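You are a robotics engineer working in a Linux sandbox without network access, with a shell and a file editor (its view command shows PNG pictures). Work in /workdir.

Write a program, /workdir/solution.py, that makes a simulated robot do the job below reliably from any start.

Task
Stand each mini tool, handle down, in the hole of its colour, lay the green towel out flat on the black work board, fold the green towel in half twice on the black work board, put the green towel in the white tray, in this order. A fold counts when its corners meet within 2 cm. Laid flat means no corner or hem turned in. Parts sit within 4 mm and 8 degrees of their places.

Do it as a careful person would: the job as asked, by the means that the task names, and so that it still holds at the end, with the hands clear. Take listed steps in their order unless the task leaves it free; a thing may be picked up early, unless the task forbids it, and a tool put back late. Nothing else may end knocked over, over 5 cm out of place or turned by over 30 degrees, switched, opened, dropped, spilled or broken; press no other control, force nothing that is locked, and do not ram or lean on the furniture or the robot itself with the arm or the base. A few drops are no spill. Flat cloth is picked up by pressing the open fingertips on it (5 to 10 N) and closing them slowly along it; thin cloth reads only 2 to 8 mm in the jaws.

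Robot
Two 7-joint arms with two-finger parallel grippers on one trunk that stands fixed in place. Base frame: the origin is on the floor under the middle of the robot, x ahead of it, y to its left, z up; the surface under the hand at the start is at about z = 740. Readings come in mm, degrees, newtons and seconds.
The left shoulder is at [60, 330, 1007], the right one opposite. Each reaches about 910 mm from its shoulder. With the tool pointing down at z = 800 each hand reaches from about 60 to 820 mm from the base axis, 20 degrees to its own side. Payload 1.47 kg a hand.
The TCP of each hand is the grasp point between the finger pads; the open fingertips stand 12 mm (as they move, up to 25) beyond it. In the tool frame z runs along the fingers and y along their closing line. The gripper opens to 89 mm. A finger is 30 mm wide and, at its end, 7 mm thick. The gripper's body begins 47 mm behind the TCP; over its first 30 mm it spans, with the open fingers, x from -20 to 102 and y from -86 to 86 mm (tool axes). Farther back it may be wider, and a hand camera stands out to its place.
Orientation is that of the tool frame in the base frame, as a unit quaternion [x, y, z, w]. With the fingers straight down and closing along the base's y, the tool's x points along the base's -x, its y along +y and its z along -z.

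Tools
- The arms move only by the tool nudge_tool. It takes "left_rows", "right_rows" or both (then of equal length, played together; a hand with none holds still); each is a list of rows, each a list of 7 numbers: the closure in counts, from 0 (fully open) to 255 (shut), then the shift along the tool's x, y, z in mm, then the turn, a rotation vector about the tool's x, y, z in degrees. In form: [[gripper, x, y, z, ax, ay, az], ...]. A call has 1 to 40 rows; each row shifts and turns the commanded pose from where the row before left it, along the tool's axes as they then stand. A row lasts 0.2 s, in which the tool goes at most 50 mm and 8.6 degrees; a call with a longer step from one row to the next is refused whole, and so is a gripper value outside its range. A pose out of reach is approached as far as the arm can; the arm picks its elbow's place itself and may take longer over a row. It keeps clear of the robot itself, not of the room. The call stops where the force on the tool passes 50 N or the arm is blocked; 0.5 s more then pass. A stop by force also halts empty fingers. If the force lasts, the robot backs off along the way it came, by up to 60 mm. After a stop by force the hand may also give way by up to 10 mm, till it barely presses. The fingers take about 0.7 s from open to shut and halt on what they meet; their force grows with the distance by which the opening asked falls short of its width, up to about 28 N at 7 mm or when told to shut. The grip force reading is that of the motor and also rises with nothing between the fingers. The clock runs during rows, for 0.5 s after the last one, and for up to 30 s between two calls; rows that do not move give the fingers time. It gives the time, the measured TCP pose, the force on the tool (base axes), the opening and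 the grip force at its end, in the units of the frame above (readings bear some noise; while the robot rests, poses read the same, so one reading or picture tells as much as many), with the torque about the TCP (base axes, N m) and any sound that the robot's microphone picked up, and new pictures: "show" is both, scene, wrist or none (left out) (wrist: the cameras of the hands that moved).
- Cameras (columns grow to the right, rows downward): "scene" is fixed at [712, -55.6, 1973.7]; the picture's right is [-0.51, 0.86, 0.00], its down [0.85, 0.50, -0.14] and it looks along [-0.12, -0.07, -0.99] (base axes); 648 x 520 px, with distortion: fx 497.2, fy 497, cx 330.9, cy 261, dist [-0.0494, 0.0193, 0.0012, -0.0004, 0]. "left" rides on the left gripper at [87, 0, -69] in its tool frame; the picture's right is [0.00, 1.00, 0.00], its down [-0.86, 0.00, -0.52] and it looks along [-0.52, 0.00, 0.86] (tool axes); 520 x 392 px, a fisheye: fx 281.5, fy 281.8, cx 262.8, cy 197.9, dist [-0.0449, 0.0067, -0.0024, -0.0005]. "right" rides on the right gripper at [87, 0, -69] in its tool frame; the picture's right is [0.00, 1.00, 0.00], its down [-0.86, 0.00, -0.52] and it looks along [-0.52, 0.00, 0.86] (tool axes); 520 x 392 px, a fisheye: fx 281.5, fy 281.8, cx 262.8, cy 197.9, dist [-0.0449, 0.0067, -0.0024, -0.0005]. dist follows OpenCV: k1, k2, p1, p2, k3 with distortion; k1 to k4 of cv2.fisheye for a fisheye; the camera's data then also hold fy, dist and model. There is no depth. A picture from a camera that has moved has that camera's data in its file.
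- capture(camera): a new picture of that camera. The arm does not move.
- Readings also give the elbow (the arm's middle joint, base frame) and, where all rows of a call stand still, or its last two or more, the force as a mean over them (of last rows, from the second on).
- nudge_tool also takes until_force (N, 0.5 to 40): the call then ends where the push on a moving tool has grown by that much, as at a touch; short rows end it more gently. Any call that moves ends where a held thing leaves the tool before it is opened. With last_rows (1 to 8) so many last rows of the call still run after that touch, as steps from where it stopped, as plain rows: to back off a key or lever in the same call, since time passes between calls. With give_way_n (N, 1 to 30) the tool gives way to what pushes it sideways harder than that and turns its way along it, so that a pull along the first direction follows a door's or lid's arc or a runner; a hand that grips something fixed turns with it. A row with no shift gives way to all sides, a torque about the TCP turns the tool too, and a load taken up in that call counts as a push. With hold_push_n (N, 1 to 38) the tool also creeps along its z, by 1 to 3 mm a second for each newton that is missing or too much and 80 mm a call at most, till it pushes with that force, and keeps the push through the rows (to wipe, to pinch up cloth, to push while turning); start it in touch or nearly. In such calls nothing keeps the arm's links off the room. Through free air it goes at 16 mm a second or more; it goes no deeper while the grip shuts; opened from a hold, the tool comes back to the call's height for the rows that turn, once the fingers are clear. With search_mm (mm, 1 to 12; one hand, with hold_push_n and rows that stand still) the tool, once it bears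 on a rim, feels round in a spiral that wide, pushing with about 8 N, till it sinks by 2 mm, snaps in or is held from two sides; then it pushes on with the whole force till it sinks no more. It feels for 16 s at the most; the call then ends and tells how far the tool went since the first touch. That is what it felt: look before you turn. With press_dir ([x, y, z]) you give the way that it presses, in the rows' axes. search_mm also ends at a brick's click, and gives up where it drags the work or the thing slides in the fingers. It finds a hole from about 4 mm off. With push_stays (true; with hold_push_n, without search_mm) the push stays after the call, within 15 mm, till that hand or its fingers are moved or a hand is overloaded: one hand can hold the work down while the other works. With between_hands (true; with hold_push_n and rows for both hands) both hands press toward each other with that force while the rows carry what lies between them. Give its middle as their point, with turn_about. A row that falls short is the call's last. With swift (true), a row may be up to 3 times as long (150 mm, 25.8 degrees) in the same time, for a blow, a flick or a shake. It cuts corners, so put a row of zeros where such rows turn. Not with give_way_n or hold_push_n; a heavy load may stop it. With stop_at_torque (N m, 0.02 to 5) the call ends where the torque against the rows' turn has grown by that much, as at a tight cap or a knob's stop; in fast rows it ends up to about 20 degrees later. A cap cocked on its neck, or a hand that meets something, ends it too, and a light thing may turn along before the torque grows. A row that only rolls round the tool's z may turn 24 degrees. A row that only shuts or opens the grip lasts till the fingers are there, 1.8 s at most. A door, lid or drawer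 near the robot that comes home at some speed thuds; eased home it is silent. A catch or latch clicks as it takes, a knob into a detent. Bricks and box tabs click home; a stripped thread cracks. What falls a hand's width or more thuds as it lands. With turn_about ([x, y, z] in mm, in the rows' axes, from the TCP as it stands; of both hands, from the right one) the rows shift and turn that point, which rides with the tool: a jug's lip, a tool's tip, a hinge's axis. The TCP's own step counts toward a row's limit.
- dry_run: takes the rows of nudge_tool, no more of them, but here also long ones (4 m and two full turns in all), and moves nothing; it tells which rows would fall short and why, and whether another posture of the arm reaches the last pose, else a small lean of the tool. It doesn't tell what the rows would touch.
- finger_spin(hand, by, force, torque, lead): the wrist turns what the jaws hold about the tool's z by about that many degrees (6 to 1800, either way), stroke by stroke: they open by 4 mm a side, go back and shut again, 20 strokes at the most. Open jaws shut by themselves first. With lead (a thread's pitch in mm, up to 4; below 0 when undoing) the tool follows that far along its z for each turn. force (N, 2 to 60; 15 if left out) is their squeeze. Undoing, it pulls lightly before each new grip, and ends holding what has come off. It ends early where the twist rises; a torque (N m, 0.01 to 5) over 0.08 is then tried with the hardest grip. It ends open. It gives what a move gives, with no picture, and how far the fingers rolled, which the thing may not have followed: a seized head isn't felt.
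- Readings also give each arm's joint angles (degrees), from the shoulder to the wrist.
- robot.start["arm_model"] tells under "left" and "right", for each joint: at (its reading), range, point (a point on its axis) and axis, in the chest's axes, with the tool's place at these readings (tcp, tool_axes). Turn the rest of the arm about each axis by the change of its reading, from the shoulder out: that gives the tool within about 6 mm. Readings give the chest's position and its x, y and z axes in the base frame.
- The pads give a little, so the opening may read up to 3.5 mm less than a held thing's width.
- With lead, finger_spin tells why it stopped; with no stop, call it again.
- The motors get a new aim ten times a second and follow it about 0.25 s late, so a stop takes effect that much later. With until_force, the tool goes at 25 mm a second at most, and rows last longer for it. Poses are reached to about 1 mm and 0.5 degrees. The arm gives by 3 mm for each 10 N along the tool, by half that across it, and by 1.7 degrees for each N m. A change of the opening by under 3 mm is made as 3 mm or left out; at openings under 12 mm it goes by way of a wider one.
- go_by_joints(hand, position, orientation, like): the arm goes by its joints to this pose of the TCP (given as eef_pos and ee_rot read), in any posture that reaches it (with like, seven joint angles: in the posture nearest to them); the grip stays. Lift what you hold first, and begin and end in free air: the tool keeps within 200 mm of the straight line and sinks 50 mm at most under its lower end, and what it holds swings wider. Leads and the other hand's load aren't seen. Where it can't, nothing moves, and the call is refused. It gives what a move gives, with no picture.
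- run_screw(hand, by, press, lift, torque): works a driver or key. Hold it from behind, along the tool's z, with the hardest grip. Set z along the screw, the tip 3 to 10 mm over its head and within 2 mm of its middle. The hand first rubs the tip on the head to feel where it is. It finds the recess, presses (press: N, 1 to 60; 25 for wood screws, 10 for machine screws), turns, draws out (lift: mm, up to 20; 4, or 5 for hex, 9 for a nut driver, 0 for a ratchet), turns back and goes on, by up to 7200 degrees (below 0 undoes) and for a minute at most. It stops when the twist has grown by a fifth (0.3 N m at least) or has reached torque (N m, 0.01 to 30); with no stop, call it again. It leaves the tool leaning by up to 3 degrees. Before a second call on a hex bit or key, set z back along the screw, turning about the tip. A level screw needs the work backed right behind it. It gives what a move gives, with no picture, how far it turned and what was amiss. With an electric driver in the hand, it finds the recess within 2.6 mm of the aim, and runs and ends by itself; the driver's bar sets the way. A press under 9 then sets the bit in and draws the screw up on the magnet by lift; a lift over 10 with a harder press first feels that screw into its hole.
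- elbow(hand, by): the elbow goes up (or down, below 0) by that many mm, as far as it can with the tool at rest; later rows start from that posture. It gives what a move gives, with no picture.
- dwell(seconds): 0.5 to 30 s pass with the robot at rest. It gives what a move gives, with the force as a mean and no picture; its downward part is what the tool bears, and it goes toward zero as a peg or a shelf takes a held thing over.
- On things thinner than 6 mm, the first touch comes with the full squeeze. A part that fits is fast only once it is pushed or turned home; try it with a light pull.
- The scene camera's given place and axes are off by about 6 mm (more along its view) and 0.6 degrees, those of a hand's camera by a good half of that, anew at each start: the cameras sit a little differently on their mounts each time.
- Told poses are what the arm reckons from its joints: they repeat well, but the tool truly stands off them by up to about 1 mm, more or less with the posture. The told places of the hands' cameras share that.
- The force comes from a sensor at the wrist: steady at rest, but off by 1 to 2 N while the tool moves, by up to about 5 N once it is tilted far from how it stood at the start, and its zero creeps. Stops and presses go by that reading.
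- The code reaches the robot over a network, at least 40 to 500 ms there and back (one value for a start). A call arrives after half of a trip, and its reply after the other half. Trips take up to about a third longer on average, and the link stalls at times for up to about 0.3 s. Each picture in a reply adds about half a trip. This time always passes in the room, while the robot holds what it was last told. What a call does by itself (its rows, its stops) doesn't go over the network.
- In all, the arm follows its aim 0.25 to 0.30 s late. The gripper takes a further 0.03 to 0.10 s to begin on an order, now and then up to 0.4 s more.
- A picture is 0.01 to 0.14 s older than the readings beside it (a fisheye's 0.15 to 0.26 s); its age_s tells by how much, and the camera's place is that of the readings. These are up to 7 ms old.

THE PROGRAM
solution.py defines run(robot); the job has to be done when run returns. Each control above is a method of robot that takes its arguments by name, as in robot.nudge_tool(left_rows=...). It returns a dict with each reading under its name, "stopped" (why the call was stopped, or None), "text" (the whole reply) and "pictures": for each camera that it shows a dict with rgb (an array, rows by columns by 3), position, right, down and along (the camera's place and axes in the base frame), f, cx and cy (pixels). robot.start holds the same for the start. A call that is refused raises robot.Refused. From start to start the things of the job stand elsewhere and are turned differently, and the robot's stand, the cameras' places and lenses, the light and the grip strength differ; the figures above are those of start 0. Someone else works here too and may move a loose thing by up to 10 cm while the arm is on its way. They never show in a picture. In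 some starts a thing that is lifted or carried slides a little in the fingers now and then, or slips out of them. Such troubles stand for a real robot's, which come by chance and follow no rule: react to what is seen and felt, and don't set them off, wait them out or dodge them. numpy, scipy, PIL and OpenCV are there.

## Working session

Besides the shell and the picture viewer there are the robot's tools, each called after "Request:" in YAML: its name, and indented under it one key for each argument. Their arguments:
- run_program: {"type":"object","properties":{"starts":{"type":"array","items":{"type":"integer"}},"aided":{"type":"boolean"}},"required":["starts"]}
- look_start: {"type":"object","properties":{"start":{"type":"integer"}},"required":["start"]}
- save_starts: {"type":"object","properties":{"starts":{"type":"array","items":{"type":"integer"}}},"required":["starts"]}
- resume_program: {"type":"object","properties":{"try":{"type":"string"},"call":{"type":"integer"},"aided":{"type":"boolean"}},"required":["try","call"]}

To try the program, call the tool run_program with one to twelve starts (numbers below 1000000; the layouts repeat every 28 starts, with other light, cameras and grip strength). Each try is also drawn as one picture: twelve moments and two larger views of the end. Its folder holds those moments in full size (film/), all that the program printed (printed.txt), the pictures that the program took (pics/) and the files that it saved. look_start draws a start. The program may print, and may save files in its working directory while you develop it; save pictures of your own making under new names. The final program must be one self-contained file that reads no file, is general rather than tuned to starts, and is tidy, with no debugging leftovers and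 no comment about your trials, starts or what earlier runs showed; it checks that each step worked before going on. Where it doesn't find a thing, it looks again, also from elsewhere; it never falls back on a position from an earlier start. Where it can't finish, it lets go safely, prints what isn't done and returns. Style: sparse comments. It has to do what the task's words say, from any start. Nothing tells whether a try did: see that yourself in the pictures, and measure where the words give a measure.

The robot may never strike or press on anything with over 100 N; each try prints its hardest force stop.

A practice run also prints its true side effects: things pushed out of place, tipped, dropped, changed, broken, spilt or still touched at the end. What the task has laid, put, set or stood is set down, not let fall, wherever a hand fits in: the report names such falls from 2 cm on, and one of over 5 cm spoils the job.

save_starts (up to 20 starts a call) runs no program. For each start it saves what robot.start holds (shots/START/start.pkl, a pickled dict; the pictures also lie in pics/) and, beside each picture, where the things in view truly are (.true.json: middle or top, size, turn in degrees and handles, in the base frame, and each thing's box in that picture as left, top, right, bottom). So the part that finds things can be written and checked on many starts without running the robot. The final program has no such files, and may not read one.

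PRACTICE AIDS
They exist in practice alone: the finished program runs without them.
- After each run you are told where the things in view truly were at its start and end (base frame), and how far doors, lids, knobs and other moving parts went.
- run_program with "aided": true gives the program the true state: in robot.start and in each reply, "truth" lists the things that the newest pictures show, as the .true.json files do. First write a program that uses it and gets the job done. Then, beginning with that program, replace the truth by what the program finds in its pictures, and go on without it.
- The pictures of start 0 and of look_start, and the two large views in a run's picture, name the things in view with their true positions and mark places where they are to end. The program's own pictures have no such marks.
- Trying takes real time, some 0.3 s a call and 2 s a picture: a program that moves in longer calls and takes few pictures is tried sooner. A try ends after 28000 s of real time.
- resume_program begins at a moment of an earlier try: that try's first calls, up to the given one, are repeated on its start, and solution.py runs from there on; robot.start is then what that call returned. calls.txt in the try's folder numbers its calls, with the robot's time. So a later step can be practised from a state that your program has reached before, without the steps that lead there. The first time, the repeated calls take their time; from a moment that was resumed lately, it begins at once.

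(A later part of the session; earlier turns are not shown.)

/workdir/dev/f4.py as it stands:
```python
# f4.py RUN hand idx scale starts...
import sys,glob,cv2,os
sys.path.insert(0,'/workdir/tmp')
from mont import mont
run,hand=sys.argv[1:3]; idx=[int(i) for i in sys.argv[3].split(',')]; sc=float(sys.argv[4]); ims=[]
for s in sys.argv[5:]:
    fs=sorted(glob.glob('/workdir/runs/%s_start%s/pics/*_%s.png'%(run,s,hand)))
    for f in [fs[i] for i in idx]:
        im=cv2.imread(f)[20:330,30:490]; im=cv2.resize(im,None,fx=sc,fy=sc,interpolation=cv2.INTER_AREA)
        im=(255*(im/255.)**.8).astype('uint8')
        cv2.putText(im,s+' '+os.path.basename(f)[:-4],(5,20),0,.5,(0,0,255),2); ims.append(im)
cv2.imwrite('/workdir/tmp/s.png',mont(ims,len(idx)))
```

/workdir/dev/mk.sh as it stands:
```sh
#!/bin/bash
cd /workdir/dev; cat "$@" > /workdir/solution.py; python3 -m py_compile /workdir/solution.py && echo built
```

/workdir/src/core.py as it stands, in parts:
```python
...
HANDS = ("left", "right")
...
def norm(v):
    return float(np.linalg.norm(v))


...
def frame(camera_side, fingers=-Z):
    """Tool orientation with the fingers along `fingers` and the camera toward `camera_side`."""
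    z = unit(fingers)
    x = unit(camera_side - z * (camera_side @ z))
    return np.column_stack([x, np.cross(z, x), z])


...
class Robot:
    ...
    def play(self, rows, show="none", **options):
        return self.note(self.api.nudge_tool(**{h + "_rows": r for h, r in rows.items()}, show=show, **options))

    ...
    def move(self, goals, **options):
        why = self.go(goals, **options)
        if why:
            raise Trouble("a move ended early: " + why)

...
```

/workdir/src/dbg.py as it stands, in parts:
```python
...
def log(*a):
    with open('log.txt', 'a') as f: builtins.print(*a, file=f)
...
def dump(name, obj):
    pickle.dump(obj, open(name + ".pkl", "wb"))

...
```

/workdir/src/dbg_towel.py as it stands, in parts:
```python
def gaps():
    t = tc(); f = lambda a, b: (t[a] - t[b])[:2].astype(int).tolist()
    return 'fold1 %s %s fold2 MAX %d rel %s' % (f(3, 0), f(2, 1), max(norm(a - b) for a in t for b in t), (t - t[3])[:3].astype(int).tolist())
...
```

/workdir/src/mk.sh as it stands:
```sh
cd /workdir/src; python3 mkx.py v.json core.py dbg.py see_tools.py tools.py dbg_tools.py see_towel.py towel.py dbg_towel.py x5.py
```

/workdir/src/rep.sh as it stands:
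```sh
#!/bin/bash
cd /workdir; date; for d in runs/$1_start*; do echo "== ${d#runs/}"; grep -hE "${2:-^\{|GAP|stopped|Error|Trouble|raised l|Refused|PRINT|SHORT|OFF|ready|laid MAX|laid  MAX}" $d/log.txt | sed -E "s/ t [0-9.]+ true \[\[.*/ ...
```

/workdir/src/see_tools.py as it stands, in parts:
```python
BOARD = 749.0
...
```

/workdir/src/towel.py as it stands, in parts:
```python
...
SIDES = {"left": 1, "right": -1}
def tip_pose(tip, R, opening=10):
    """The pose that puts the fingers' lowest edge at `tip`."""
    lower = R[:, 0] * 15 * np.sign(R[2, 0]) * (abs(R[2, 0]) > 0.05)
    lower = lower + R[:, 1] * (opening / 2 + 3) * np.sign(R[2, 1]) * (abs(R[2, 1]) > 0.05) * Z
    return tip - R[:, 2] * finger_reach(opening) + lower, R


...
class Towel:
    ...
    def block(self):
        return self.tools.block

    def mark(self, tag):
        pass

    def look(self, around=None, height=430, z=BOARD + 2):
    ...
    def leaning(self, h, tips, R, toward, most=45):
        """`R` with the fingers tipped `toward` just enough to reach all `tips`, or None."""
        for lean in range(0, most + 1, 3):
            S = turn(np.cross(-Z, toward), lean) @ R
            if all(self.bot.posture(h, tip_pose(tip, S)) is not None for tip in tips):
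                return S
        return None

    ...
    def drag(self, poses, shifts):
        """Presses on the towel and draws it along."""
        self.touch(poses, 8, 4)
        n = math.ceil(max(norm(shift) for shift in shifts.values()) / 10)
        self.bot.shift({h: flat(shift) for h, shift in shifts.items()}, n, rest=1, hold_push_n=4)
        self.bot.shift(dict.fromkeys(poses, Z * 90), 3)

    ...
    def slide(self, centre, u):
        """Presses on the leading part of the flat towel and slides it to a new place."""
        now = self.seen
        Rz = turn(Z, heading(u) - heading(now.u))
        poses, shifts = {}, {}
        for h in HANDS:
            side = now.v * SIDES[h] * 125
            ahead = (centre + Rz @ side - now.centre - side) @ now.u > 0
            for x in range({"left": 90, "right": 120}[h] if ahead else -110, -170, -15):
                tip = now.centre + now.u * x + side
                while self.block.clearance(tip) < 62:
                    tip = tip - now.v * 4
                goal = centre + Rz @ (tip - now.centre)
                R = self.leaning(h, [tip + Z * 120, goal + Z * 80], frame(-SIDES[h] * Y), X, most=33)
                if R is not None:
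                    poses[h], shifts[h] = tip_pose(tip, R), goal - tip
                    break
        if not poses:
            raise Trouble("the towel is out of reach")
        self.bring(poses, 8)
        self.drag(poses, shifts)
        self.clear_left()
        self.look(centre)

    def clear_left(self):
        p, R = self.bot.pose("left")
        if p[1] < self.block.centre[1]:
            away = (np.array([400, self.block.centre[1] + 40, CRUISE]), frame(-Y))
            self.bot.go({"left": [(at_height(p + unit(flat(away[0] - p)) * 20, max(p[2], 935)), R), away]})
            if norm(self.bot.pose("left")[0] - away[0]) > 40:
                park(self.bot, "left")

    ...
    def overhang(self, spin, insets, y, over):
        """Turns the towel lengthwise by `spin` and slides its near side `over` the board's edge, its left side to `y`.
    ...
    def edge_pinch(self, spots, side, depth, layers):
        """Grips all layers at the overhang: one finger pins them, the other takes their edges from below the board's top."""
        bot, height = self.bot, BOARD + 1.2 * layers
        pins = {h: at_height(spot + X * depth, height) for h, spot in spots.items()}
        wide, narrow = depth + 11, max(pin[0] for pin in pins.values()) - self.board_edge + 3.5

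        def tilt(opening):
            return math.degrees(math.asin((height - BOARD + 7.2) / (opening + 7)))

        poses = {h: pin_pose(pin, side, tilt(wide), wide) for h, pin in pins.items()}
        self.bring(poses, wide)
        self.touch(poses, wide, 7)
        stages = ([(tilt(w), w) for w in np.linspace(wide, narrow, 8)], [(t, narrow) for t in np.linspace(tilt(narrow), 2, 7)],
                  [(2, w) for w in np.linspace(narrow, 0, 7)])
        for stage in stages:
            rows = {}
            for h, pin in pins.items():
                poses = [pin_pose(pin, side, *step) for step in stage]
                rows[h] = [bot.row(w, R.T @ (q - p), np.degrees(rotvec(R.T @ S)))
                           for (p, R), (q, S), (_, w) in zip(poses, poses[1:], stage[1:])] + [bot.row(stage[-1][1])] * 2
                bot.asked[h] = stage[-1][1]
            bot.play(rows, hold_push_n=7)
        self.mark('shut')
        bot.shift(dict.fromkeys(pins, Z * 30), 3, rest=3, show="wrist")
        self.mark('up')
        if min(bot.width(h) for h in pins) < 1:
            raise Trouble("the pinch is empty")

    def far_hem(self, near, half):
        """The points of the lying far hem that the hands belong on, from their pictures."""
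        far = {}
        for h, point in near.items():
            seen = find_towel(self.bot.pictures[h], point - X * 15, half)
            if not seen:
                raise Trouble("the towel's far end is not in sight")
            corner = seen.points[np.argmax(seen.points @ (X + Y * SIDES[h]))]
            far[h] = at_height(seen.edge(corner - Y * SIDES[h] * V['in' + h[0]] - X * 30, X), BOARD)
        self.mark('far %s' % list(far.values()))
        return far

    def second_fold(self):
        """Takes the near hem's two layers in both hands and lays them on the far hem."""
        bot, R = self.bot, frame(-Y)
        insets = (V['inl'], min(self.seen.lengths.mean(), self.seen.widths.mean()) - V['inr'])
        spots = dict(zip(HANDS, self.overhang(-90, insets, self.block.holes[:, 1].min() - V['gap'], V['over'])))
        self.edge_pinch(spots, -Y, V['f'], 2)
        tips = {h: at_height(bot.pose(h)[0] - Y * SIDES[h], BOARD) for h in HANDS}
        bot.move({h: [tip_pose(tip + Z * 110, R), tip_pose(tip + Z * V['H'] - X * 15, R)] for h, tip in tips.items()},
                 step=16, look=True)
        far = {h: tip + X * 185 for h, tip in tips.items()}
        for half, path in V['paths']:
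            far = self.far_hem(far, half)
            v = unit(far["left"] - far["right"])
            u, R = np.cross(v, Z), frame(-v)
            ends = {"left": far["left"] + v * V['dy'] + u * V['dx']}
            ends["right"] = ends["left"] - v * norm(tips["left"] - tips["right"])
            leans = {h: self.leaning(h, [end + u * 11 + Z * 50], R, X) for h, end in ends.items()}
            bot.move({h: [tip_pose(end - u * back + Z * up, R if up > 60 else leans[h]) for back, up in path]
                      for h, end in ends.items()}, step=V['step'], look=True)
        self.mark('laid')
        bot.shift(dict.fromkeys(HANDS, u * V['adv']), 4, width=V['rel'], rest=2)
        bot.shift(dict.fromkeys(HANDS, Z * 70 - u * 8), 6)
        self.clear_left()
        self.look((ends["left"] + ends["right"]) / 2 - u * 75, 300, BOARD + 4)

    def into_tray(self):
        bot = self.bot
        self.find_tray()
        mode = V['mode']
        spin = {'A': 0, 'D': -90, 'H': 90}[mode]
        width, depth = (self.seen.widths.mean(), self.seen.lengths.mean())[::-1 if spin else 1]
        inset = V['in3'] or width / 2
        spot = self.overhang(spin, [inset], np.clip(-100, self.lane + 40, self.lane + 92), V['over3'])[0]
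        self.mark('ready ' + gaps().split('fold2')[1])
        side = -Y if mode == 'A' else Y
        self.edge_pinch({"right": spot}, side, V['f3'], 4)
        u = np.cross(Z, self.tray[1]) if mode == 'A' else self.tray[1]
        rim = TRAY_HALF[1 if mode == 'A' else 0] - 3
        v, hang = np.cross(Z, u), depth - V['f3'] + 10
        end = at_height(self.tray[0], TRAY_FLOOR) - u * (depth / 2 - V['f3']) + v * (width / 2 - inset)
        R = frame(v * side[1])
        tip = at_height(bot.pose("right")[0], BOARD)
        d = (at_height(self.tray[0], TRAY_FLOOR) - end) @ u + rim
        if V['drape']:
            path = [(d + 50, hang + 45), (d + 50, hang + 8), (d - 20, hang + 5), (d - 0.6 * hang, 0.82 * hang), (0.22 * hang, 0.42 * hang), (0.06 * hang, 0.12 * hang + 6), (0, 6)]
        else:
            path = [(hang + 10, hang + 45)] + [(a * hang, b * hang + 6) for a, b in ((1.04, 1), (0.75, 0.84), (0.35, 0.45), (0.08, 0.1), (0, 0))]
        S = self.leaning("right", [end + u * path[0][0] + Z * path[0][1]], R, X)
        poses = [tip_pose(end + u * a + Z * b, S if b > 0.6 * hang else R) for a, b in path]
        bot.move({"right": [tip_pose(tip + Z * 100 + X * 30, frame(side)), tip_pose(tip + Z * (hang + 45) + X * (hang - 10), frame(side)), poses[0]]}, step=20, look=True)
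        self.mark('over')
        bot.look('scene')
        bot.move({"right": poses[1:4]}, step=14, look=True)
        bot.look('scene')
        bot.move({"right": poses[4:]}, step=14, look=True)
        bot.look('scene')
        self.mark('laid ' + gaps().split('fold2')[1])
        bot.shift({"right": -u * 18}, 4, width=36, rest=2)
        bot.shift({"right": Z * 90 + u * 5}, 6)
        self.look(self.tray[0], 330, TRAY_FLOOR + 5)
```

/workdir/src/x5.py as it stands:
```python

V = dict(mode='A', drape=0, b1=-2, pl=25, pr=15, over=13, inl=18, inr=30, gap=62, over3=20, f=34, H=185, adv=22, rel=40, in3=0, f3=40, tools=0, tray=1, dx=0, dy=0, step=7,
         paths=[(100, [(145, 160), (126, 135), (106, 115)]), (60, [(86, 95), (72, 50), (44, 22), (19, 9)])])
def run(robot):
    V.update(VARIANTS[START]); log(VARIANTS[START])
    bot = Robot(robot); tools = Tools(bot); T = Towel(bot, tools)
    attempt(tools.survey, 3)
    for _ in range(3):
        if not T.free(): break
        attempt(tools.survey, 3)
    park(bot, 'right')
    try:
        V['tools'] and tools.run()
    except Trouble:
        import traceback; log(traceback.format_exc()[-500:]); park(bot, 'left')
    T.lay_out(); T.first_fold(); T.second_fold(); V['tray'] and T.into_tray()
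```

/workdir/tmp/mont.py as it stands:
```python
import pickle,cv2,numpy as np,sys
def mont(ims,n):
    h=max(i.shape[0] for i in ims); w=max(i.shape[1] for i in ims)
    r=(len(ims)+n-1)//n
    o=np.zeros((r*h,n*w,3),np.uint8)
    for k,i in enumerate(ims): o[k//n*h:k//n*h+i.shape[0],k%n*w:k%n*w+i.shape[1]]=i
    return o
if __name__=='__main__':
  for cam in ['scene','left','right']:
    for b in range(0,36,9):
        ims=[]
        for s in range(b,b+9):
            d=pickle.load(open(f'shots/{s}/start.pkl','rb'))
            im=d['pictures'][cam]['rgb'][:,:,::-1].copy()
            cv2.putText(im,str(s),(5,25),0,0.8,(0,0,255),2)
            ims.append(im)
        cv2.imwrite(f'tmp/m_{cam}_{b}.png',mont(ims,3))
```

```bash
cd /workdir/src; python3 - <<'E'
s=open('towel.py').read()
# ironing after fold 1
s=s.replace('''        self.clear_left()
        self.look(np.array([self.board_edge + 125, self.lane, BOARD]), 330)
''','''        for kind, back, way in V['iron']:
            self.mark('before ' + gaps().split('fold2')[0] if False else 'x')
            tips = {h: np.array([self.board_edge + 231 - back, self.lane - 5 + SIDES[h] * span / 2, BOARD + 10]) for h in HANDS}
            poses = {h: tip_pose(tip, self.leaning(h, [tip + X * way + Z * 40], frame(-SIDES[h] * Y), X)) for h, tip in tips.items()}
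            bot.move({h: [(p + Z * 45, R)] for h, (p, R) in poses.items()}, width=dict.fromkeys(HANDS, 8), look=True)
            log('IRON before', gaps().split('fold2')[0])
            if kind == 'press':
                self.drag(poses, dict.fromkeys(HANDS, X * way))
            else:
                bot.move({h: [(p - Z * 5, R), (p - Z * 6 + X * way, R), (p + X * way + Z * 60, R)] for h, (p, R) in poses.items()}, step=6)
        self.clear_left()
        self.look(np.array([self.board_edge + 125, self.lane, BOARD]), 330)
''').replace("            self.mark('before ' + gaps().split('fold2')[0] if False else 'x')\n","")
s=s.replace("Y * SIDES[h] * V['in' + h[0]]","Y * SIDES[h] * self.insets[h]")
a=s.index("        insets = (V['inl']"); b=s.index("        self.edge_pinch(spots, -Y, V['f'], 2)")
s=s[:a]+'''        lead, other = HANDS[::V['sg']]
        self.insets = {lead: V['inl'], other: V['inr']}
        insets = (self.insets["left"], min(self.seen.lengths.mean(), self.seen.widths.mean()) - self.insets["right"])
        spots = dict(zip(HANDS, self.overhang(-90 * V['sg'], insets, self.block.holes[:, 1].min() - V['gap'], V['over'])))
'''+s[b:]
s=s.replace('''            ends = {"left": far["left"] + v * V['dy'] + u * V['dx']}
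            ends["right"] = ends["left"] - v * norm(tips["left"] - tips["right"])
''','''            ends = {lead: far[lead] + v * V['dy'] + u * V['dx']}
            ends[other] = ends[lead] + v * SIDES[other] * norm(tips["left"] - tips["right"])
''')
s=s.replace('''        spin = {'A': 0, 'D': -90, 'H': 90}[mode]
''','''        spin = {'A': 0, 'D': -90, 'H': 90}[mode] * V['sg']
''').replace("        inset = V['in3'] or width / 2\n","        inset = V['in3'] if V['sg'] > 0 else width - V['in3']\n").replace("side = -Y if mode == 'A' else Y","side = Y * V['sg']")
s=s.replace("        bot.look('scene')\n","").replace('''        bot.move({"right": poses[1:4]}, step=14, look=True)
        bot.move({"right": poses[4:]}, step=14, look=True)''','''        bot.move({"right": poses[1:]}, step=14, look=True)''')
s=s.replace("            bot.play(rows, hold_push_n=7)\n","            bot.play(rows, 'wrist' if layers == 4 and V['shots'] else 'none', hold_push_n=7)\n")
open('towel.py','w').write(s)
s=open('x5.py').read()
s=s.replace("mode='A', drape=0, b1=-2","iron=[], sg=1, shots=1, mode='H', drape=0, b1=-1").replace("in3=0, f3=40","in3=50, f3=29").replace("over3=20","over3=18")
s=s.replace("(100, [(145, 160), (126, 135), (106, 115)]), (60, [(86, 95), (72, 50), (44, 22), (19, 9)])","(100, [(152, 160), (133, 135), (113, 115)]), (60, [(93, 95), (79, 50), (50, 22), (22, 9), (14, 9)])")
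open('x5.py','w').write(s)
import json
P=[['press',8,0.1]];Q=[['press',14,12]];Rr=[['press',28,15]];B=[['brush',35,35]]
json.dump({"217":{"in3":25}, "218":{"sg":-1}, "219":{"iron":P}, "221":{"iron":P,"sg":-1,"in3":25}, "225":{"iron":P,"in3":25}, "226":{"iron":Q}, "228":{"iron":Q,"sg":-1}, "230":{"iron":Q,"in3":25},
 "234":{"iron":Rr}, "237":{"iron":Rr,"sg":-1}, "239":{"iron":B}, "241":{"iron":B,"sg":-1}},open('v.json','w'))
E
sh mk.sh; sed -i 's/|OFF|ready|laid MAX|laid  MAX/|IRON|ready/' rep.sh
```

```text
built [217, 218, 219, 221, 225, 226, 228, 230, 234, 237, 239, 241]
```

Request:
run_program:
  starts: [217,218,219,221,225,226,228,230,234,237,239,241]
  aided: true

```text
start 217: the program ran to its end; ended at 272 s after 103 calls; force stops 0; side effects: none; picture: runs/041_start217/film.png
truly, at the start (base frame, mm): mini trowel middle [485.0, 230.0, 756.0], turned 179.0 degrees; mini dibber middle [529.0, 234.0, 756.0], turned 179.0 degrees; mini rake middle [573.0, 232.0, 758.0], turned 179.0 degrees; mini brush middle [617.0, 236.0, 756.0], turned 178.0 degrees; mini spade middle [661.0, 234.0, 756.0], turned 179.0 degrees; mini lifter middle [705.0, 233.0, 756.0], turned 179.0 degrees; mini tamper middle [749.0, 238.0, 756.0], turned 179.0 degrees; mini pick middle [793.0, 232.0, 756.0], turned 180.0 degrees; green towel middle [623.0, -154.0, 749.0], its own corners [[387.0, -34.0, 741.0], [432.0, -330.0, 749.0], [850.0, -270.0, 750.0], [804.0, 27.0, 750.0]], 100% lying open; black work board top [725.0, -135.0, 749.0], turned -90.0 degrees; tray top [625.0, -460.0, 753.0], turned -90.0 degrees; black work board middle [725.0, -135.0, 744.0], turned -90.0 degrees
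truly, at the end (base frame, mm): mini trowel middle [485.0, 230.0, 756.0], turned 179.0 degrees; mini dibber middle [529.0, 234.0, 756.0], turned 179.0 degrees; mini rake middle [573.0, 232.0, 758.0], turned 179.0 degrees; mini brush middle [617.0, 236.0, 756.0], turned 178.0 degrees; mini spade middle [661.0, 234.0, 756.0], turned 179.0 degrees; mini lifter middle [705.0, 233.0, 756.0], turned 179.0 degrees; mini tamper middle [749.0, 238.0, 756.0], turned 179.0 degrees; mini pick middle [793.0, 232.0, 756.0], turned 180.0 degrees; green towel middle [669.0, -353.0, 775.0], its own corners [[563.0, -307.0, 770.0], [568.0, -302.0, 757.0], [536.0, -414.0, 761.0], [645.0, -320.0, 790.0]], 26% lying open; black work board top [725.0, -135.0, 749.0], turned -90.0 degrees; tray top [625.0, -460.0, 753.0], turned -90.0 degrees; white tray middle [625.0, -460.0, 764.0], turned -90.0 degrees; tool block middle [640.0, 93.0, 769.0], turned 0.0 degrees; black work board middle [725.0, -135.0, 744.0], turned -90.0 degrees

start 218: the program ran to its end; ended at 319 s after 122 calls; force stops 0; side effects: none; picture: runs/041_start218/film.png
truly, at the start (base frame, mm): mini trowel middle [485.0, 230.0, 756.0], turned 179.0 degrees; mini dibber middle [529.0, 234.0, 756.0], turned 179.0 degrees; mini rake middle [573.0, 232.0, 758.0], turned 179.0 degrees; mini brush middle [617.0, 236.0, 756.0], turned 178.0 degrees; mini spade middle [661.0, 234.0, 756.0], turned 179.0 degrees; mini lifter middle [705.0, 233.0, 756.0], turned 179.0 degrees; mini tamper middle [749.0, 238.0, 756.0], turned 179.0 degrees; mini pick middle [793.0, 232.0, 756.0], turned 180.0 degrees; green towel middle [656.0, -138.0, 750.0], its own corners [[405.0, -55.0, 741.0], [494.0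, -341.0, 752.0], [898.0, -217.0, 750.0], [807.0, 69.0, 750.0]], 100% lying open; black work board top [725.0, -135.0, 749.0], turned -90.0 degrees; tray top [625.0, -460.0, 753.0], turned -90.0 degrees
truly, at the end (base frame, mm): mini trowel middle [485.0, 230.0, 756.0], turned 179.0 degrees; mini dibber middle [529.0, 234.0, 756.0], turned 179.0 degrees; mini rake middle [573.0, 232.0, 758.0], turned 179.0 degrees; mini brush middle [617.0, 236.0, 756.0], turned 178.0 degrees; mini spade middle [661.0, 234.0, 756.0], turned 179.0 degrees; mini lifter middle [705.0, 233.0, 756.0], turned 179.0 degrees; mini tamper middle [749.0, 238.0, 756.0], turned 179.0 degrees; mini pick middle [793.0, 232.0, 756.0], turned 180.0 degrees; green towel middle [638.0, -444.0, 765.0], its own corners [[599.0, -528.0, 756.0], [530.0, -514.0, 763.0], [530.0, -515.0, 761.0], [721.0, -387.0, 754.0]], 26% lying open; black work board top [725.0, -135.0, 749.0], turned -90.0 degrees; tray top [625.0, -460.0, 753.0], turned -90.0 degrees; white tray middle [625.0, -460.0, 764.0], turned -90.0 degrees; tool block middle [640.0, 94.0, 769.0], turned 0.0 degrees; planted trough middle [495.0, -810.0, 790.0], turned -90.0 degrees; tube end middle [377.0, -719.0, 755.0], turned 37.0 degrees; tube end middle [333.0, -719.0, 755.0], turned 48.0 degrees
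truly, parts that move: light switch rocker turns from -7 (shut) to 7 (open) degrees: 7 at the start, 7 to 7 on the way, 7 at the end

start 219: the program ran to its end; ended at 278 s after 106 calls; force stops 0; side effects: none; picture: runs/041_start219/film.png
truly, at the start (base frame, mm): mini trowel middle [485.0, 230.0, 756.0], turned 179.0 degrees; mini dibber middle [529.0, 234.0, 756.0], turned 179.0 degrees; mini rake middle [573.0, 232.0, 758.0], turned 179.0 degrees; mini brush middle [617.0, 236.0, 756.0], turned 178.0 degrees; mini spade middle [661.0, 234.0, 756.0], turned 179.0 degrees; mini lifter middle [705.0, 233.0, 756.0], turned 179.0 degrees; mini tamper middle [749.0, 238.0, 756.0], turned 179.0 degrees; mini pick middle [793.0, 232.0, 756.0], turned 180.0 degrees; green towel middle [637.0, -137.0, 749.0], its own corners [[443.0, 46.0, 750.0], [405.0, -252.0, 743.0], [822.0, -312.0, 750.0], [862.0, -14.0, 750.0]], 100% lying open; black work board top [725.0, -135.0, 749.0], turned -90.0 degrees; tray top [625.0, -460.0, 753.0], turned -90.0 degrees; tool block middle [640.0, 93.0, 769.0], turned 0.0 degrees; white tray middle [625.0, -460.0, 764.0], turned -90.0 degrees; black work board middle [725.0, -135.0, 744.0], turned -90.0 degrees
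truly, at the end (base frame, mm): mini trowel middle [485.0, 230.0, 756.0], turned 179.0 degrees; mini dibber middle [529.0, 234.0, 756.0], turned 179.0 degrees; mini rake middle [573.0, 232.0, 758.0], turned 179.0 degrees; mini brush middle [617.0, 236.0, 756.0], turned 178.0 degrees; mini spade middle [661.0, 234.0, 756.0], turned 179.0 degrees; mini lifter middle [705.0, 233.0, 756.0], turned 179.0 degrees; mini tamper middle [749.0, 238.0, 756.0], turned 179.0 degrees; mini pick middle [793.0, 232.0, 756.0], turned 180.0 degrees; green towel middle [622.0, -456.0, 761.0], its own corners [[532.0, -385.0, 754.0], [518.0, -383.0, 755.0], [523.0, -393.0, 764.0], [533.0, -398.0, 754.0]], 25% lying open; black work board top [725.0, -135.0, 749.0], turned -90.0 degrees; tray top [625.0, -460.0, 753.0], turned -90.0 degrees; white tray middle [625.0, -460.0, 764.0], turned -90.0 degrees; tool block middle [640.0, 93.0, 769.0], turned 0.0 degrees; planted trough middle [495.0, -810.0, 790.0], turned -90.0 degrees; tube end middle [377.0, -719.0, 755.0], turned 37.0 degrees; tube end middle [333.0, -719.0, 755.0], turned 48.0 degrees
truly, parts that move: light switch rocker turns from -7 (shut) to 7 (open) degrees: 7 at the start, 7 to 7 on the way, 7 at the end

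start 221: the program ran to its end; ended at 307 s after 104 calls; force stops 1, the hardest at 57 N; side effects: none; picture: runs/041_start221/film.png
truly, at the start (base frame, mm): mini trowel middle [485.0, 280.0, 756.0], turned 179.0 degrees; mini dibber middle [529.0, 284.0, 756.0], turned 179.0 degrees; mini rake middle [573.0, 282.0, 758.0], turned 179.0 degrees; mini brush middle [617.0, 286.0, 756.0], turned 178.0 degrees; mini spade middle [661.0, 284.0, 756.0], turned 179.0 degrees; mini lifter middle [705.0, 283.0, 756.0], turned 179.0 degrees; mini tamper middle [749.0, 288.0, 756.0], turned 179.0 degrees; mini pick middle [793.0, 282.0, 756.0], turned 180.0 degrees; green towel middle [614.0, -86.0, 749.0], its own corners [[399.0, 70.0, 741.0], [399.0, -230.0, 742.0], [821.0, -235.0, 750.0], [821.0, 65.0, 750.0]], 100% lying open; black work board top [725.0, -85.0, 749.0], turned -90.0 degrees; tray top [625.0, -410.0, 753.0], turned -90.0 degrees; tool block middle [640.0, 143.0, 769.0], turned 0.0 degrees
truly, at the end (base frame, mm): mini trowel middle [485.0, 280.0, 756.0], turned 179.0 degrees; mini dibber middle [529.0, 284.0, 756.0], turned 179.0 degrees; mini rake middle [573.0, 282.0, 758.0], turned 179.0 degrees; mini brush middle [617.0, 286.0, 756.0], turned 178.0 degrees; mini spade middle [661.0, 284.0, 756.0], turned 179.0 degrees; mini lifter middle [705.0, 283.0, 756.0], turned 179.0 degrees; mini tamper middle [749.0, 288.0, 756.0], turned 179.0 degrees; mini pick middle [793.0, 282.0, 756.0], turned 180.0 degrees; green towel middle [641.0, -424.0, 765.0], its own corners [[535.0, -503.0, 754.0], [535.0, -476.0, 754.0], [695.0, -467.0, 756.0], [537.0, -485.0, 763.0]], 24% lying open; black work board top [725.0,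 -85.0, 749.0], turned -90.0 degrees; tray top [625.0, -410.0, 753.0], turned -90.0 degrees; white tray middle [625.0, -410.0, 764.0], turned -90.0 degrees; tool block middle [640.0, 143.0, 769.0], turned 0.0 degrees; planted trough middle [495.0, -760.0, 790.0], turned -90.0 degrees; tube end middle [377.0, -669.0, 755.0], turned 37.0 degrees; tube end middle [333.0, -669.0, 755.0], turned 48.0 degrees
truly, parts that move: light switch rocker turns from -7 (shut) to 7 (open) degrees: 7 at the start, 7 to 7 on the way, 7 at the end

start 225: the program ran to its end; ended at 273 s after 99 calls; force stops 0; side effects: none; picture: runs/041_start225/film.png
truly, at the start (base frame, mm): mini trowel middle [485.0, 230.0, 756.0], turned 179.0 degrees; mini dibber middle [529.0, 234.0, 756.0], turned 179.0 degrees; mini rake middle [573.0, 232.0, 758.0], turned 179.0 degrees; mini brush middle [617.0, 236.0, 756.0], turned 178.0 degrees; mini spade middle [661.0, 234.0, 756.0], turned 179.0 degrees; mini lifter middle [705.0, 233.0, 756.0], turned 179.0 degrees; mini tamper middle [749.0, 238.0, 756.0], turned 179.0 degrees; mini pick middle [793.0, 232.0, 756.0], turned 180.0 degrees; green towel middle [725.0, -178.0, 750.0], its own corners [[512.0, -18.0, 750.0], [506.0, -318.0, 752.0], [929.0, -331.0, 750.0], [934.0, -31.0, 750.0]], 100% lying open; black work board top [725.0, -135.0, 749.0], turned -90.0 degrees; tray top [625.0, -460.0, 753.0], turned -90.0 degrees; black work board middle [725.0, -135.0, 744.0], turned -90.0 degrees; tool block middle [640.0, 93.0, 769.0], turned 0.0 degrees
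truly, at the end (base frame, mm): mini trowel middle [485.0, 230.0, 756.0], turned 179.0 degrees; mini dibber middle [529.0, 234.0, 756.0], turned 179.0 degrees; mini rake middle [573.0, 232.0, 758.0], turned 179.0 degrees; mini brush middle [617.0, 236.0, 756.0], turned 178.0 degrees; mini spade middle [661.0, 234.0, 756.0], turned 179.0 degrees; mini lifter middle [705.0, 233.0, 756.0], turned 179.0 degrees; mini tamper middle [749.0, 238.0, 756.0], turned 179.0 degrees; mini pick middle [793.0, 232.0, 756.0], turned 180.0 degrees; green towel middle [651.0, -403.0, 769.0], its own corners [[761.0, -362.0, 804.0], [529.0, -390.0, 754.0], [523.0, -401.0, 757.0], [744.0, -356.0, 789.0]], 21% lying open; black work board top [725.0, -135.0, 749.0], turned -90.0 degrees; tray top [625.0, -460.0, 753.0], turned -90.0 degrees; white tray middle [625.0, -460.0, 764.0], turned -90.0 degrees; tool block middle [640.0, 93.0, 769.0], turned 0.0 degrees; planted trough middle [495.0, -810.0, 790.0], turned -90.0 degrees; tube end middle [333.0, -719.0, 755.0], turned 48.0 degrees
truly, parts that move: light switch rocker turns from -7 (shut) to 7 (open) degrees: 7 at the start, 7 to 7 on the way, 7 at the end

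start 226: the program ran to its end; ended at 260 s after 103 calls; force stops 0; side effects: none; picture: runs/041_start226/film.png
truly, at the start (base frame, mm): mini trowel middle [485.0, 230.0, 756.0], turned 179.0 degrees; mini dibber middle [529.0, 234.0, 756.0], turned 179.0 degrees; mini rake middle [573.0, 232.0, 758.0], turned 179.0 degrees; mini brush middle [617.0, 236.0, 756.0], turned 178.0 degrees; mini spade middle [661.0, 234.0, 756.0], turned 179.0 degrees; mini lifter middle [705.0, 233.0, 756.0], turned 179.0 degrees; mini tamper middle [749.0, 238.0, 756.0], turned 179.0 degrees; mini pick middle [793.0, 232.0, 756.0], turned 180.0 degrees; green towel middle [699.0, -161.0, 750.0], its own corners [[466.0, -32.0, 750.0], [502.0, -329.0, 752.0], [922.0, -284.0, 750.0], [886.0, 14.0, 750.0]], 100% lying open; black work board top [725.0, -135.0, 749.0], turned -90.0 degrees; tray top [625.0, -460.0, 753.0], turned -90.0 degrees
truly, at the end (base frame, mm): mini trowel middle [485.0, 230.0, 756.0], turned 179.0 degrees; mini dibber middle [529.0, 234.0, 756.0], turned 179.0 degrees; mini rake middle [573.0, 232.0, 758.0], turned 179.0 degrees; mini brush middle [617.0, 236.0, 756.0], turned 178.0 degrees; mini spade middle [661.0, 234.0, 756.0], turned 179.0 degrees; mini lifter middle [705.0, 233.0, 756.0], turned 179.0 degrees; mini tamper middle [749.0, 238.0, 756.0], turned 179.0 degrees; mini pick middle [793.0, 232.0, 756.0], turned 180.0 degrees; green towel middle [625.0, -460.0, 757.0], its own corners [[524.0, -382.0, 755.0], [529.0, -384.0, 757.0], [531.0, -393.0, 762.0], [529.0, -385.0, 754.0]], 27% lying open; black work board top [725.0, -135.0, 749.0], turned -90.0 degrees; tray top [625.0, -460.0, 753.0], turned -90.0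 degrees; white tray middle [625.0, -460.0, 764.0], turned -90.0 degrees; tool block middle [640.0, 93.0, 769.0], turned 0.0 degrees; planted trough middle [495.0, -810.0, 790.0], turned -90.0 degrees; tube end middle [377.0, -719.0, 755.0], turned 37.0 degrees; tube end middle [333.0, -719.0, 755.0], turned 48.0 degrees
truly, parts that move: light switch rocker turns from -7 (shut) to 7 (open) degrees: 7 at the start, 7 to 7 on the way, 7 at the end

start 228: the program ran to its end; ended at 286 s after 95 calls; force stops 0; side effects: none; picture: runs/041_start228/film.png
truly, at the start (base frame, mm): mini trowel middle [485.0, 230.0, 756.0], turned 179.0 degrees; mini dibber middle [529.0, 234.0, 756.0], turned 179.0 degrees; mini rake middle [573.0, 232.0, 758.0], turned 179.0 degrees; mini brush middle [617.0, 236.0, 756.0], turned 178.0 degrees; mini spade middle [661.0, 234.0, 756.0], turned 179.0 degrees; mini lifter middle [705.0, 233.0, 756.0], turned 179.0 degrees; mini tamper middle [749.0, 238.0, 756.0], turned 179.0 degrees; mini pick middle [793.0, 232.0, 756.0], turned 180.0 degrees; green towel middle [628.0, -124.0, 749.0], its own corners [[402.0, 14.0, 741.0], [425.0, -285.0, 743.0], [846.0, -256.0, 750.0], [822.0, 44.0, 750.0]], 100% lying open; black work board top [725.0, -135.0, 749.0], turned -90.0 degrees; tray top [625.0, -460.0, 753.0], turned -90.0 degrees; black work board middle [725.0, -135.0, 744.0], turned -90.0 degrees; white tray middle [625.0, -460.0, 764.0], turned -90.0 degrees; tool block middle [640.0, 93.0, 769.0], turned 0.0 degrees
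truly, at the end (base frame, mm): mini trowel middle [485.0, 230.0, 756.0], turned 179.0 degrees; mini dibber middle [529.0, 234.0, 756.0], turned 179.0 degrees; mini rake middle [573.0, 232.0, 758.0], turned 179.0 degrees; mini brush middle [617.0, 236.0, 756.0], turned 178.0 degrees; mini spade middle [661.0, 234.0, 756.0], turned 179.0 degrees; mini lifter middle [705.0, 233.0, 756.0], turned 179.0 degrees; mini tamper middle [749.0, 238.0, 756.0], turned 179.0 degrees; mini pick middle [793.0, 232.0, 756.0], turned 180.0 degrees; green towel middle [630.0, -462.0, 759.0], its own corners [[563.0, -566.0, 768.0], [530.0, -532.0, 756.0], [533.0, -536.0, 754.0], [544.0, -520.0, 767.0]], 28% lying open; black work board top [725.0, -135.0, 749.0], turned -90.0 degrees; tray top [625.0, -460.0, 753.0], turned -90.0 degrees; white tray middle [625.0, -460.0, 764.0], turned -90.0 degrees; tool block middle [640.0, 93.0, 769.0], turned 0.0 degrees; planted trough middle [495.0, -810.0, 790.0], turned -90.0 degrees; tube end middle [377.0, -719.0, 755.0], turned 37.0 degrees; tube end middle [333.0, -719.0, 755.0], turned 48.0 degrees
truly, parts that move: light switch rocker turns from -7 (shut) to 7 (open) degrees: 7 at the start, 7 to 7 on the way, 7 at the end

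start 230: the program ran to its end; ended at 288 s after 104 calls; force stops 0; side effects: none; picture: runs/041_start230/film.png
truly, at the start (base frame, mm): mini trowel middle [485.0, 230.0, 756.0], turned 179.0 degrees; mini dibber middle [529.0, 234.0, 756.0], turned 179.0 degrees; mini rake middle [573.0, 232.0, 758.0], turned 179.0 degrees; mini brush middle [617.0, 236.0, 756.0], turned 178.0 degrees; mini spade middle [661.0, 234.0, 756.0], turned 179.0 degrees; mini lifter middle [705.0, 233.0, 756.0], turned 179.0 degrees; mini tamper middle [749.0, 238.0, 756.0], turned 179.0 degrees; mini pick middle [793.0, 232.0, 756.0], turned 180.0 degrees; green towel middle [669.0, -176.0, 750.0], its own corners [[460.0, -11.0, 750.0], [447.0, -311.0, 752.0], [869.0, -333.0, 750.0], [882.0, -33.0, 750.0]], 100% lying open; black work board top [725.0, -135.0, 749.0], turned -90.0 degrees; tray top [625.0, -460.0, 753.0], turned -90.0 degrees
truly, at the end (base frame, mm): mini trowel middle [485.0, 230.0, 756.0], turned 179.0 degrees; mini dibber middle [529.0, 234.0, 756.0], turned 179.0 degrees; mini rake middle [573.0, 232.0, 758.0], turned 179.0 degrees; mini brush middle [617.0, 236.0, 756.0], turned 178.0 degrees; mini spade middle [661.0, 234.0, 756.0], turned 179.0 degrees; mini lifter middle [705.0, 233.0, 756.0], turned 179.0 degrees; mini tamper middle [749.0, 238.0, 756.0], turned 179.0 degrees; mini pick middle [793.0, 232.0, 756.0], turned 180.0 degrees; green towel middle [630.0, -463.0, 768.0], its own corners [[533.0, -387.0, 754.0], [533.0, -388.0, 756.0], [527.0, -396.0, 758.0], [700.0, -415.0, 770.0]], 21% lying open; black work board top [725.0, -135.0, 749.0], turned -90.0 degrees; tray top [625.0, -460.0, 753.0], turned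 -90.0 degrees; white tray middle [625.0, -460.0, 764.0], turned -90.0 degrees; tool block middle [640.0, 93.0, 769.0], turned 0.0 degrees; planted trough middle [495.0, -810.0, 790.0], turned -90.0 degrees; tube end middle [377.0, -719.0, 755.0], turned 37.0 degrees; tube end middle [333.0, -719.0, 755.0], turned 48.0 degrees
truly, parts that move: light switch rocker turns from -7 (shut) to 7 (open) degrees: 7 at the start, 7 to 7 on the way, 7 at the end

start 234: the program ran to its end; ended at 303 s after 103 calls; force stops 0; side effects: none; picture: runs/041_start234/film.png
truly, at the start (base frame, mm): mini trowel middle [485.0, 230.0, 756.0], turned 179.0 degrees; mini dibber middle [529.0, 234.0, 756.0], turned 179.0 degrees; mini rake middle [573.0, 232.0, 758.0], turned 179.0 degrees; mini brush middle [617.0, 236.0, 756.0], turned 178.0 degrees; mini spade middle [661.0, 234.0, 756.0], turned 179.0 degrees; mini lifter middle [705.0, 233.0, 756.0], turned 179.0 degrees; mini tamper middle [749.0, 238.0, 756.0], turned 179.0 degrees; mini pick middle [793.0, 232.0, 756.0], turned 180.0 degrees; green towel middle [663.0, -121.0, 750.0], its own corners [[440.0, 25.0, 750.0], [454.0, -275.0, 752.0], [876.0, -260.0, 750.0], [863.0, 40.0, 750.0]], 100% lying open; black work board top [725.0, -135.0, 749.0], turned -90.0 degrees; tray top [625.0, -460.0, 753.0], turned -90.0 degrees
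truly, at the end (base frame, mm): mini trowel middle [485.0, 230.0, 756.0], turned 179.0 degrees; mini dibber middle [529.0, 234.0, 756.0], turned 179.0 degrees; mini rake middle [573.0, 232.0, 758.0], turned 179.0 degrees; mini brush middle [617.0, 236.0, 756.0], turned 178.0 degrees; mini spade middle [661.0, 234.0, 756.0], turned 179.0 degrees; mini lifter middle [705.0, 233.0, 756.0], turned 179.0 degrees; mini tamper middle [749.0, 238.0, 756.0], turned 179.0 degrees; mini pick middle [793.0, 232.0, 756.0], turned 180.0 degrees; green towel middle [633.0, -461.0, 756.0], its own corners [[529.0, -388.0, 755.0], [536.0, -386.0, 757.0], [537.0, -398.0, 760.0], [534.0, -393.0, 754.0]], 27% lying open; black work board top [725.0, -135.0, 749.0], turned -90.0 degrees; tray top [625.0, -460.0, 753.0], turned -90.0 degrees; white tray middle [625.0, -460.0, 764.0], turned -90.0 degrees; tool block middle [640.0, 93.0, 769.0], turned 0.0 degrees; planted trough middle [495.0, -810.0, 790.0], turned -90.0 degrees; tube end middle [377.0, -719.0, 755.0], turned 37.0 degrees; tube end middle [333.0, -719.0, 755.0], turned 48.0 degrees

start 237: the program ran to its end; ended at 270 s after 107 calls; force stops 0; side effects: none; picture: runs/041_start237/film.png
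truly, at the start (base frame, mm): mini trowel middle [485.0, 230.0, 756.0], turned 179.0 degrees; mini dibber middle [529.0, 234.0, 756.0], turned 179.0 degrees; mini rake middle [573.0, 232.0, 758.0], turned 179.0 degrees; mini brush middle [617.0, 236.0, 756.0], turned 178.0 degrees; mini spade middle [661.0, 234.0, 756.0], turned 179.0 degrees; mini lifter middle [705.0, 233.0, 756.0], turned 179.0 degrees; mini tamper middle [749.0, 238.0, 756.0], turned 179.0 degrees; mini pick middle [793.0, 232.0, 756.0], turned 180.0 degrees; green towel middle [654.0, -160.0, 750.0], its own corners [[422.0, -30.0, 744.0], [456.0, -328.0, 752.0], [876.0, -284.0, 750.0], [842.0, 14.0, 750.0]], 100% lying open; black work board top [725.0, -135.0, 749.0], turned -90.0 degrees; tray top [625.0, -460.0, 753.0], turned -90.0 degrees
truly, at the end (base frame, mm): mini trowel middle [485.0, 230.0, 756.0], turned 179.0 degrees; mini dibber middle [529.0, 234.0, 756.0], turned 179.0 degrees; mini rake middle [573.0, 232.0, 758.0], turned 179.0 degrees; mini brush middle [617.0, 236.0, 756.0], turned 178.0 degrees; mini spade middle [661.0, 234.0, 756.0], turned 179.0 degrees; mini lifter middle [705.0, 233.0, 756.0], turned 179.0 degrees; mini tamper middle [749.0, 238.0, 756.0], turned 179.0 degrees; mini pick middle [793.0, 232.0, 756.0], turned 180.0 degrees; green towel middle [679.0, -426.0, 771.0], its own corners [[651.0, -292.0, 750.0], [636.0, -316.0, 763.0], [613.0, -394.0, 755.0], [526.0, -499.0, 760.0]], 33% lying open; black work board top [725.0, -135.0, 749.0], turned -90.0 degrees; tray top [625.0, -460.0, 753.0], turned -90.0 degrees; white tray middle [625.0, -460.0, 764.0], turned -90.0 degrees; tool block middle [640.0, 93.0, 769.0], turned 0.0 degrees
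truly, parts that move: light switch rocker turns from -7 (shut) to 7 (open) degrees: 7 at the start, 7 to 7 on the way, 7 at the end

start 239: the program ran to its end; ended at 250 s after 99 calls; force stops 0; side effects: none; picture: runs/041_start239/film.png
truly, at the start (base frame, mm): mini trowel middle [485.0, 180.0, 756.0], turned 179.0 degrees; mini dibber middle [529.0, 184.0, 756.0], turned 179.0 degrees; mini rake middle [573.0, 182.0, 758.0], turned 179.0 degrees; mini brush middle [617.0, 186.0, 756.0], turned 178.0 degrees; mini spade middle [661.0, 184.0, 756.0], turned 179.0 degrees; mini lifter middle [705.0, 183.0, 756.0], turned 179.0 degrees; mini tamper middle [749.0, 188.0, 756.0], turned 179.0 degrees; mini pick middle [793.0, 182.0, 756.0], turned 180.0 degrees; green towel middle [706.0, -193.0, 750.0], its own corners [[494.0, -31.0, 750.0], [486.0, -331.0, 752.0], [908.0, -348.0, 750.0], [917.0, -47.0, 750.0]], 100% lying open; black work board top [725.0, -185.0, 749.0], turned -90.0 degrees; tray top [625.0, -510.0, 753.0], turned -90.0 degrees; tool block middle [640.0, 43.0, 769.0], turned 0.0 degrees
truly, at the end (base frame, mm): mini trowel middle [485.0, 180.0, 756.0], turned 179.0 degrees; mini dibber middle [529.0, 184.0, 756.0], turned 179.0 degrees; mini rake middle [573.0, 182.0, 758.0], turned 179.0 degrees; mini brush middle [617.0, 186.0, 756.0], turned 178.0 degrees; mini spade middle [661.0, 184.0, 756.0], turned 179.0 degrees; mini lifter middle [705.0, 183.0, 756.0], turned 179.0 degrees; mini tamper middle [749.0, 188.0, 756.0], turned 179.0 degrees; mini pick middle [793.0, 182.0, 756.0], turned 180.0 degrees; green towel middle [628.0, -513.0, 757.0], its own corners [[526.0, -438.0, 754.0], [525.0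, -444.0, 755.0], [530.0, -454.0, 758.0], [568.0, -478.0, 754.0]], 27% lying open; black work board top [725.0, -185.0, 749.0], turned -90.0 degrees; tray top [625.0, -510.0, 753.0], turned -90.0 degrees; white tray middle [625.0, -510.0, 764.0], turned -90.0 degrees; tool block middle [640.0, 43.0, 769.0], turned 0.0 degrees; planted trough middle [495.0, -860.0, 790.0], turned -90.0 degrees; tube end middle [377.0, -769.0, 755.0], turned 37.0 degrees; tube end middle [333.0, -769.0, 755.0], turned 48.0 degrees

start 241: the program ran to its end; ended at 187 s after 77 calls; force stops 0; side effects: none; picture: runs/041_start241/film.png
truly, at the start (base frame, mm): mini trowel middle [485.0, 230.0, 756.0], turned 179.0 degrees; mini dibber middle [529.0, 234.0, 756.0], turned 179.0 degrees; mini rake middle [573.0, 232.0, 758.0], turned 179.0 degrees; mini brush middle [617.0, 236.0, 756.0], turned 178.0 degrees; mini spade middle [661.0, 234.0, 756.0], turned 179.0 degrees; mini lifter middle [705.0, 233.0, 756.0], turned 179.0 degrees; mini tamper middle [749.0, 238.0, 756.0], turned 179.0 degrees; mini pick middle [793.0, 232.0, 756.0], turned 180.0 degrees; green towel middle [630.0, -114.0, 749.0], its own corners [[417.0, 43.0, 741.0], [414.0, -256.0, 744.0], [836.0, -264.0, 750.0], [838.0, 36.0, 750.0]], 100% lying open; black work board top [725.0, -135.0, 749.0], turned -90.0 degrees; tray top [625.0, -460.0, 753.0], turned -90.0 degrees; black work board middle [725.0, -135.0, 744.0], turned -90.0 degrees; tool block middle [640.0, 93.0, 769.0], turned 0.0 degrees; white tray middle [625.0, -460.0, 764.0], turned -90.0 degrees
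truly, at the end (base frame, mm): mini trowel middle [485.0, 230.0, 756.0], turned 179.0 degrees; mini dibber middle [529.0, 234.0, 756.0], turned 179.0 degrees; mini rake middle [573.0, 232.0, 758.0], turned 179.0 degrees; mini brush middle [617.0, 236.0, 756.0], turned 178.0 degrees; mini spade middle [661.0, 234.0, 756.0], turned 179.0 degrees; mini lifter middle [705.0, 233.0, 756.0], turned 179.0 degrees; mini tamper middle [749.0, 238.0, 756.0], turned 179.0 degrees; mini pick middle [793.0, 232.0, 756.0], turned 180.0 degrees; green towel middle [585.0, -95.0, 751.0], its own corners [[432.0, -200.0, 751.0], [728.0, -197.0, 754.0], [734.0, -193.0, 750.0], [439.0, -197.0, 750.0]], 54% lying open; black work board top [725.0, -135.0, 749.0], turned -90.0 degrees; tray top [625.0, -460.0, 753.0], turned -90.0 degrees; black work board middle [725.0, -135.0, 744.0], turned -90.0 degrees; tool block middle [640.0, 93.0, 769.0], turned 0.0 degrees; white tray middle [625.0, -460.0, 764.0], turned -90.0 degrees
truly, parts that move: light switch rocker turns from -7 (shut) to 7 (open) degrees: 7 at the start, 7 to 7 on the way, 7 at the end
```

```bash
cd /workdir; sh src/rep.sh 041 '^\{|GAP|stopped|Error|Trouble|raised l p.[^|]*w[3-9][0-9]|Refused|PRINT|SHORT|IRON'
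```

```text
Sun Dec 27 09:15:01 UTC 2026
== 041_start217
{in3: 25, s: 0};GAP1 fold1 [6, -1] [-8, -2] [209. 203.] [301. 300.];GAP2 MAX 25 rel [[3, 5, 1], [23, -6, 0], [-1, -1, 6]] [164. 123.] [217. 196.]; raised r w1.6;GAP3 MAX 146 rel [[-82, 13, -20], [-77, 18, -33], [-109, -94, -29]] [176. 233.] [148. 113.] t 271;
== 041_start218
{sg: -1, s: 0};GAP1 fold1 [5, -6] [4, -6] [212. 212.] [301. 304.];GAP2 MAX 233 rel [[120, -200, 7], [101, -204, 4], [107, -201, 0]] [138. 148.] [206. 206.]; raised r w3.8;GAP3 MAX 230 rel [[-122, -141, 2], [-191, -127, 9], [-191, -128, 7]] [195. 183.] [115. 179.] t 318;
== 041_start219
{iron: [[press, 8, 0.1]], s: 0};IRON before fold1 [2, -8] [5, -8] ;GAP1 fold1 [3, -8] [6, -8] [205. 204.] [305. 298.];GAP2 MAX 15 rel [[12, 5, 1], [13, 8, 3], [3, 5, 5]] [158. 148.] [216. 194.]; raised r w4.4;GAP3 MAX 21 rel [[-1, 13, 0], [-15, 15, 1], [-10, 5, 10]] [199. 203.] [121. 147.] t 278;
== 041_start221
{iron: [[press, 8, 0.1]], sg: -1, in3: 25, s: 50};IRON before fold1 [5, -7] [5, -6] ;GAP1 fold1 [5, -6] [5, -6] [210. 210.] [304. 299.];GAP2 MAX 28 rel [[15, -5, -9], [-12, -14, -6], [-6, -12, -9]] [134. 161.] [216. 200.]; stopped: stopped in row 7 (right hand): the force on the tool passed its limit at 57 N (the reading; raised r w3.5;GAP3 MAX 164 rel [[-2, -18, -9], [-2, 9, -9], [158, 18, -7]] [214. 204.] [101. 135.] t 306;
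== 041_start225
{iron: [[press, 8, 0.1]], in3: 25, s: 0};IRON before fold1 [7, -5] [4, -5] ;GAP1 fold1 [7, -5] [4, -5] [209. 213.] [299. 303.];GAP2 MAX 21 rel [[7, 7, 1], [-4, 11, 3], [-14, 8, 5]] [156. 146.] [211. 204.]; raised r w2.8;GAP3 MAX 245 rel [[17, -6, 15], [-215, -34, -35], [-221, -45, -32]] [128. 200.] [186. 138.] t 273;
== 041_start226
{iron: [[press, 14, 12]], s: 0};IRON before fold1 [6, -5] [6, -4] ;GAP1 fold1 [6, -4] [3, -3] [209. 211.] [301. 299.];GAP2 MAX 14 rel [[5, 6, 1], [-1, 6, 3], [-9, 4, 5]] [153. 146.] [214. 207.]; raised r w4.6;GAP3 MAX 14 rel [[-5, 3, 1], [0, 1, 3], [2, -8, 8]] [211. 208.] [146. 145.] t 259;
== 041_start228
{iron: [[press, 14, 12]], sg: -1, s: 0};IRON before fold1 [6, -5] [4, -5] ;GAP1 fold1 [5, -5] [3, -5] [210. 211.] [303. 302.];GAP2 MAX 40 rel [[39, -11, -6], [4, -20, -8], [9, -18, -11]] [134. 157.] [216. 203.]; raised r w3.5;GAP3 MAX 49 rel [[19, -46, 1], [-14, -12, -11], [-11, -16, -13]] [214. 194.] [160. 136.] t 285;
== 041_start230
{iron: [[press, 14, 12]], in3: 25, s: 0};IRON before fold1 [7, -4] [4, -3] ;GAP1 fold1 [7, -3] [3, -3] [209. 213.] [299. 299.];GAP2 MAX 17 rel [[6, 8, 1], [2, 9, 3], [-11, 10, 5]] [153. 146.] [215. 207.]; raised r w3.1;GAP3 MAX 174 rel [[-167, 28, -16], [-167, 27, -14], [-173, 19, -12]] [179. 225.] [ 53. 155.] t 287;
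== 041_start234
{iron: [[press, 28, 15]], s: 0};IRON before fold1 [8, -3] [5, -3] ;GAP1 fold1 [8, -4] [4, -4] [212. 212.] [302. 302.];GAP2 MAX 15 rel [[5, 11, 1], [4, 7, 3], [-6, 1, 5]] [153. 135.] [211. 208.]; raised r w4.5;GAP3 MAX 13 rel [[-5, 5, 1], [2, 7, 3], [3, -5, 6]] [210. 209.] [148. 144.] t 302;
== 041_start237
{iron: [[press, 28, 15]], sg: -1, s: 0};IRON before fold1 [9, -2] [4, -2] ;GAP1 fold1 [9, -3] [5, -3] [212. 213.] [300. 301.];GAP2 MAX 19 rel [[12, -11, -4], [4, -19, -4], [7, -16, -8]] [142. 122.] [218. 207.]; raised r w2.3;GAP3 MAX 242 rel [[125, 207, -10], [110, 183, 3], [87, 105, -5]] [154. 181.] [247. 167.] t 270;
== 041_start239
{iron: [[brush, 35, 35]], s: -50};IRON before fold1 [9, -4] [7, -4] ;GAP1 fold1 [8, -2] [3, -2] [211. 210.] [301. 302.];GAP2 MAX 17 rel [[4, 8, 1], [-2, 11, 3], [-13, 10, 6]] [152. 135.] [217. 207.]; raised r w3.9;GAP3 MAX 58 rel [[-42, 40, 0], [-43, 34, 1], [-38, 24, 4]] [199. 209.] [145. 151.] t 250;
== 041_start241
{iron: [[brush, 35, 35]], sg: -1, s: 0};IRON before fold1 [6, -6] [6, -6] ;GAP1 fold1 [3, -7] [3, -7] [210. 208.] [306. 299.]; raise Trouble("the towel doesnt stay at the boards edge");<run_path>.Trouble: the towel doesnt stay at the boards edge;PRINT CRASH;
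```

```bash
cd /workdir; python3 dev/f4.py 041 right -7,-6,-5,-4,-2,-1 0.66 226 234 219 239 230 225
```

```text
(no output)
```

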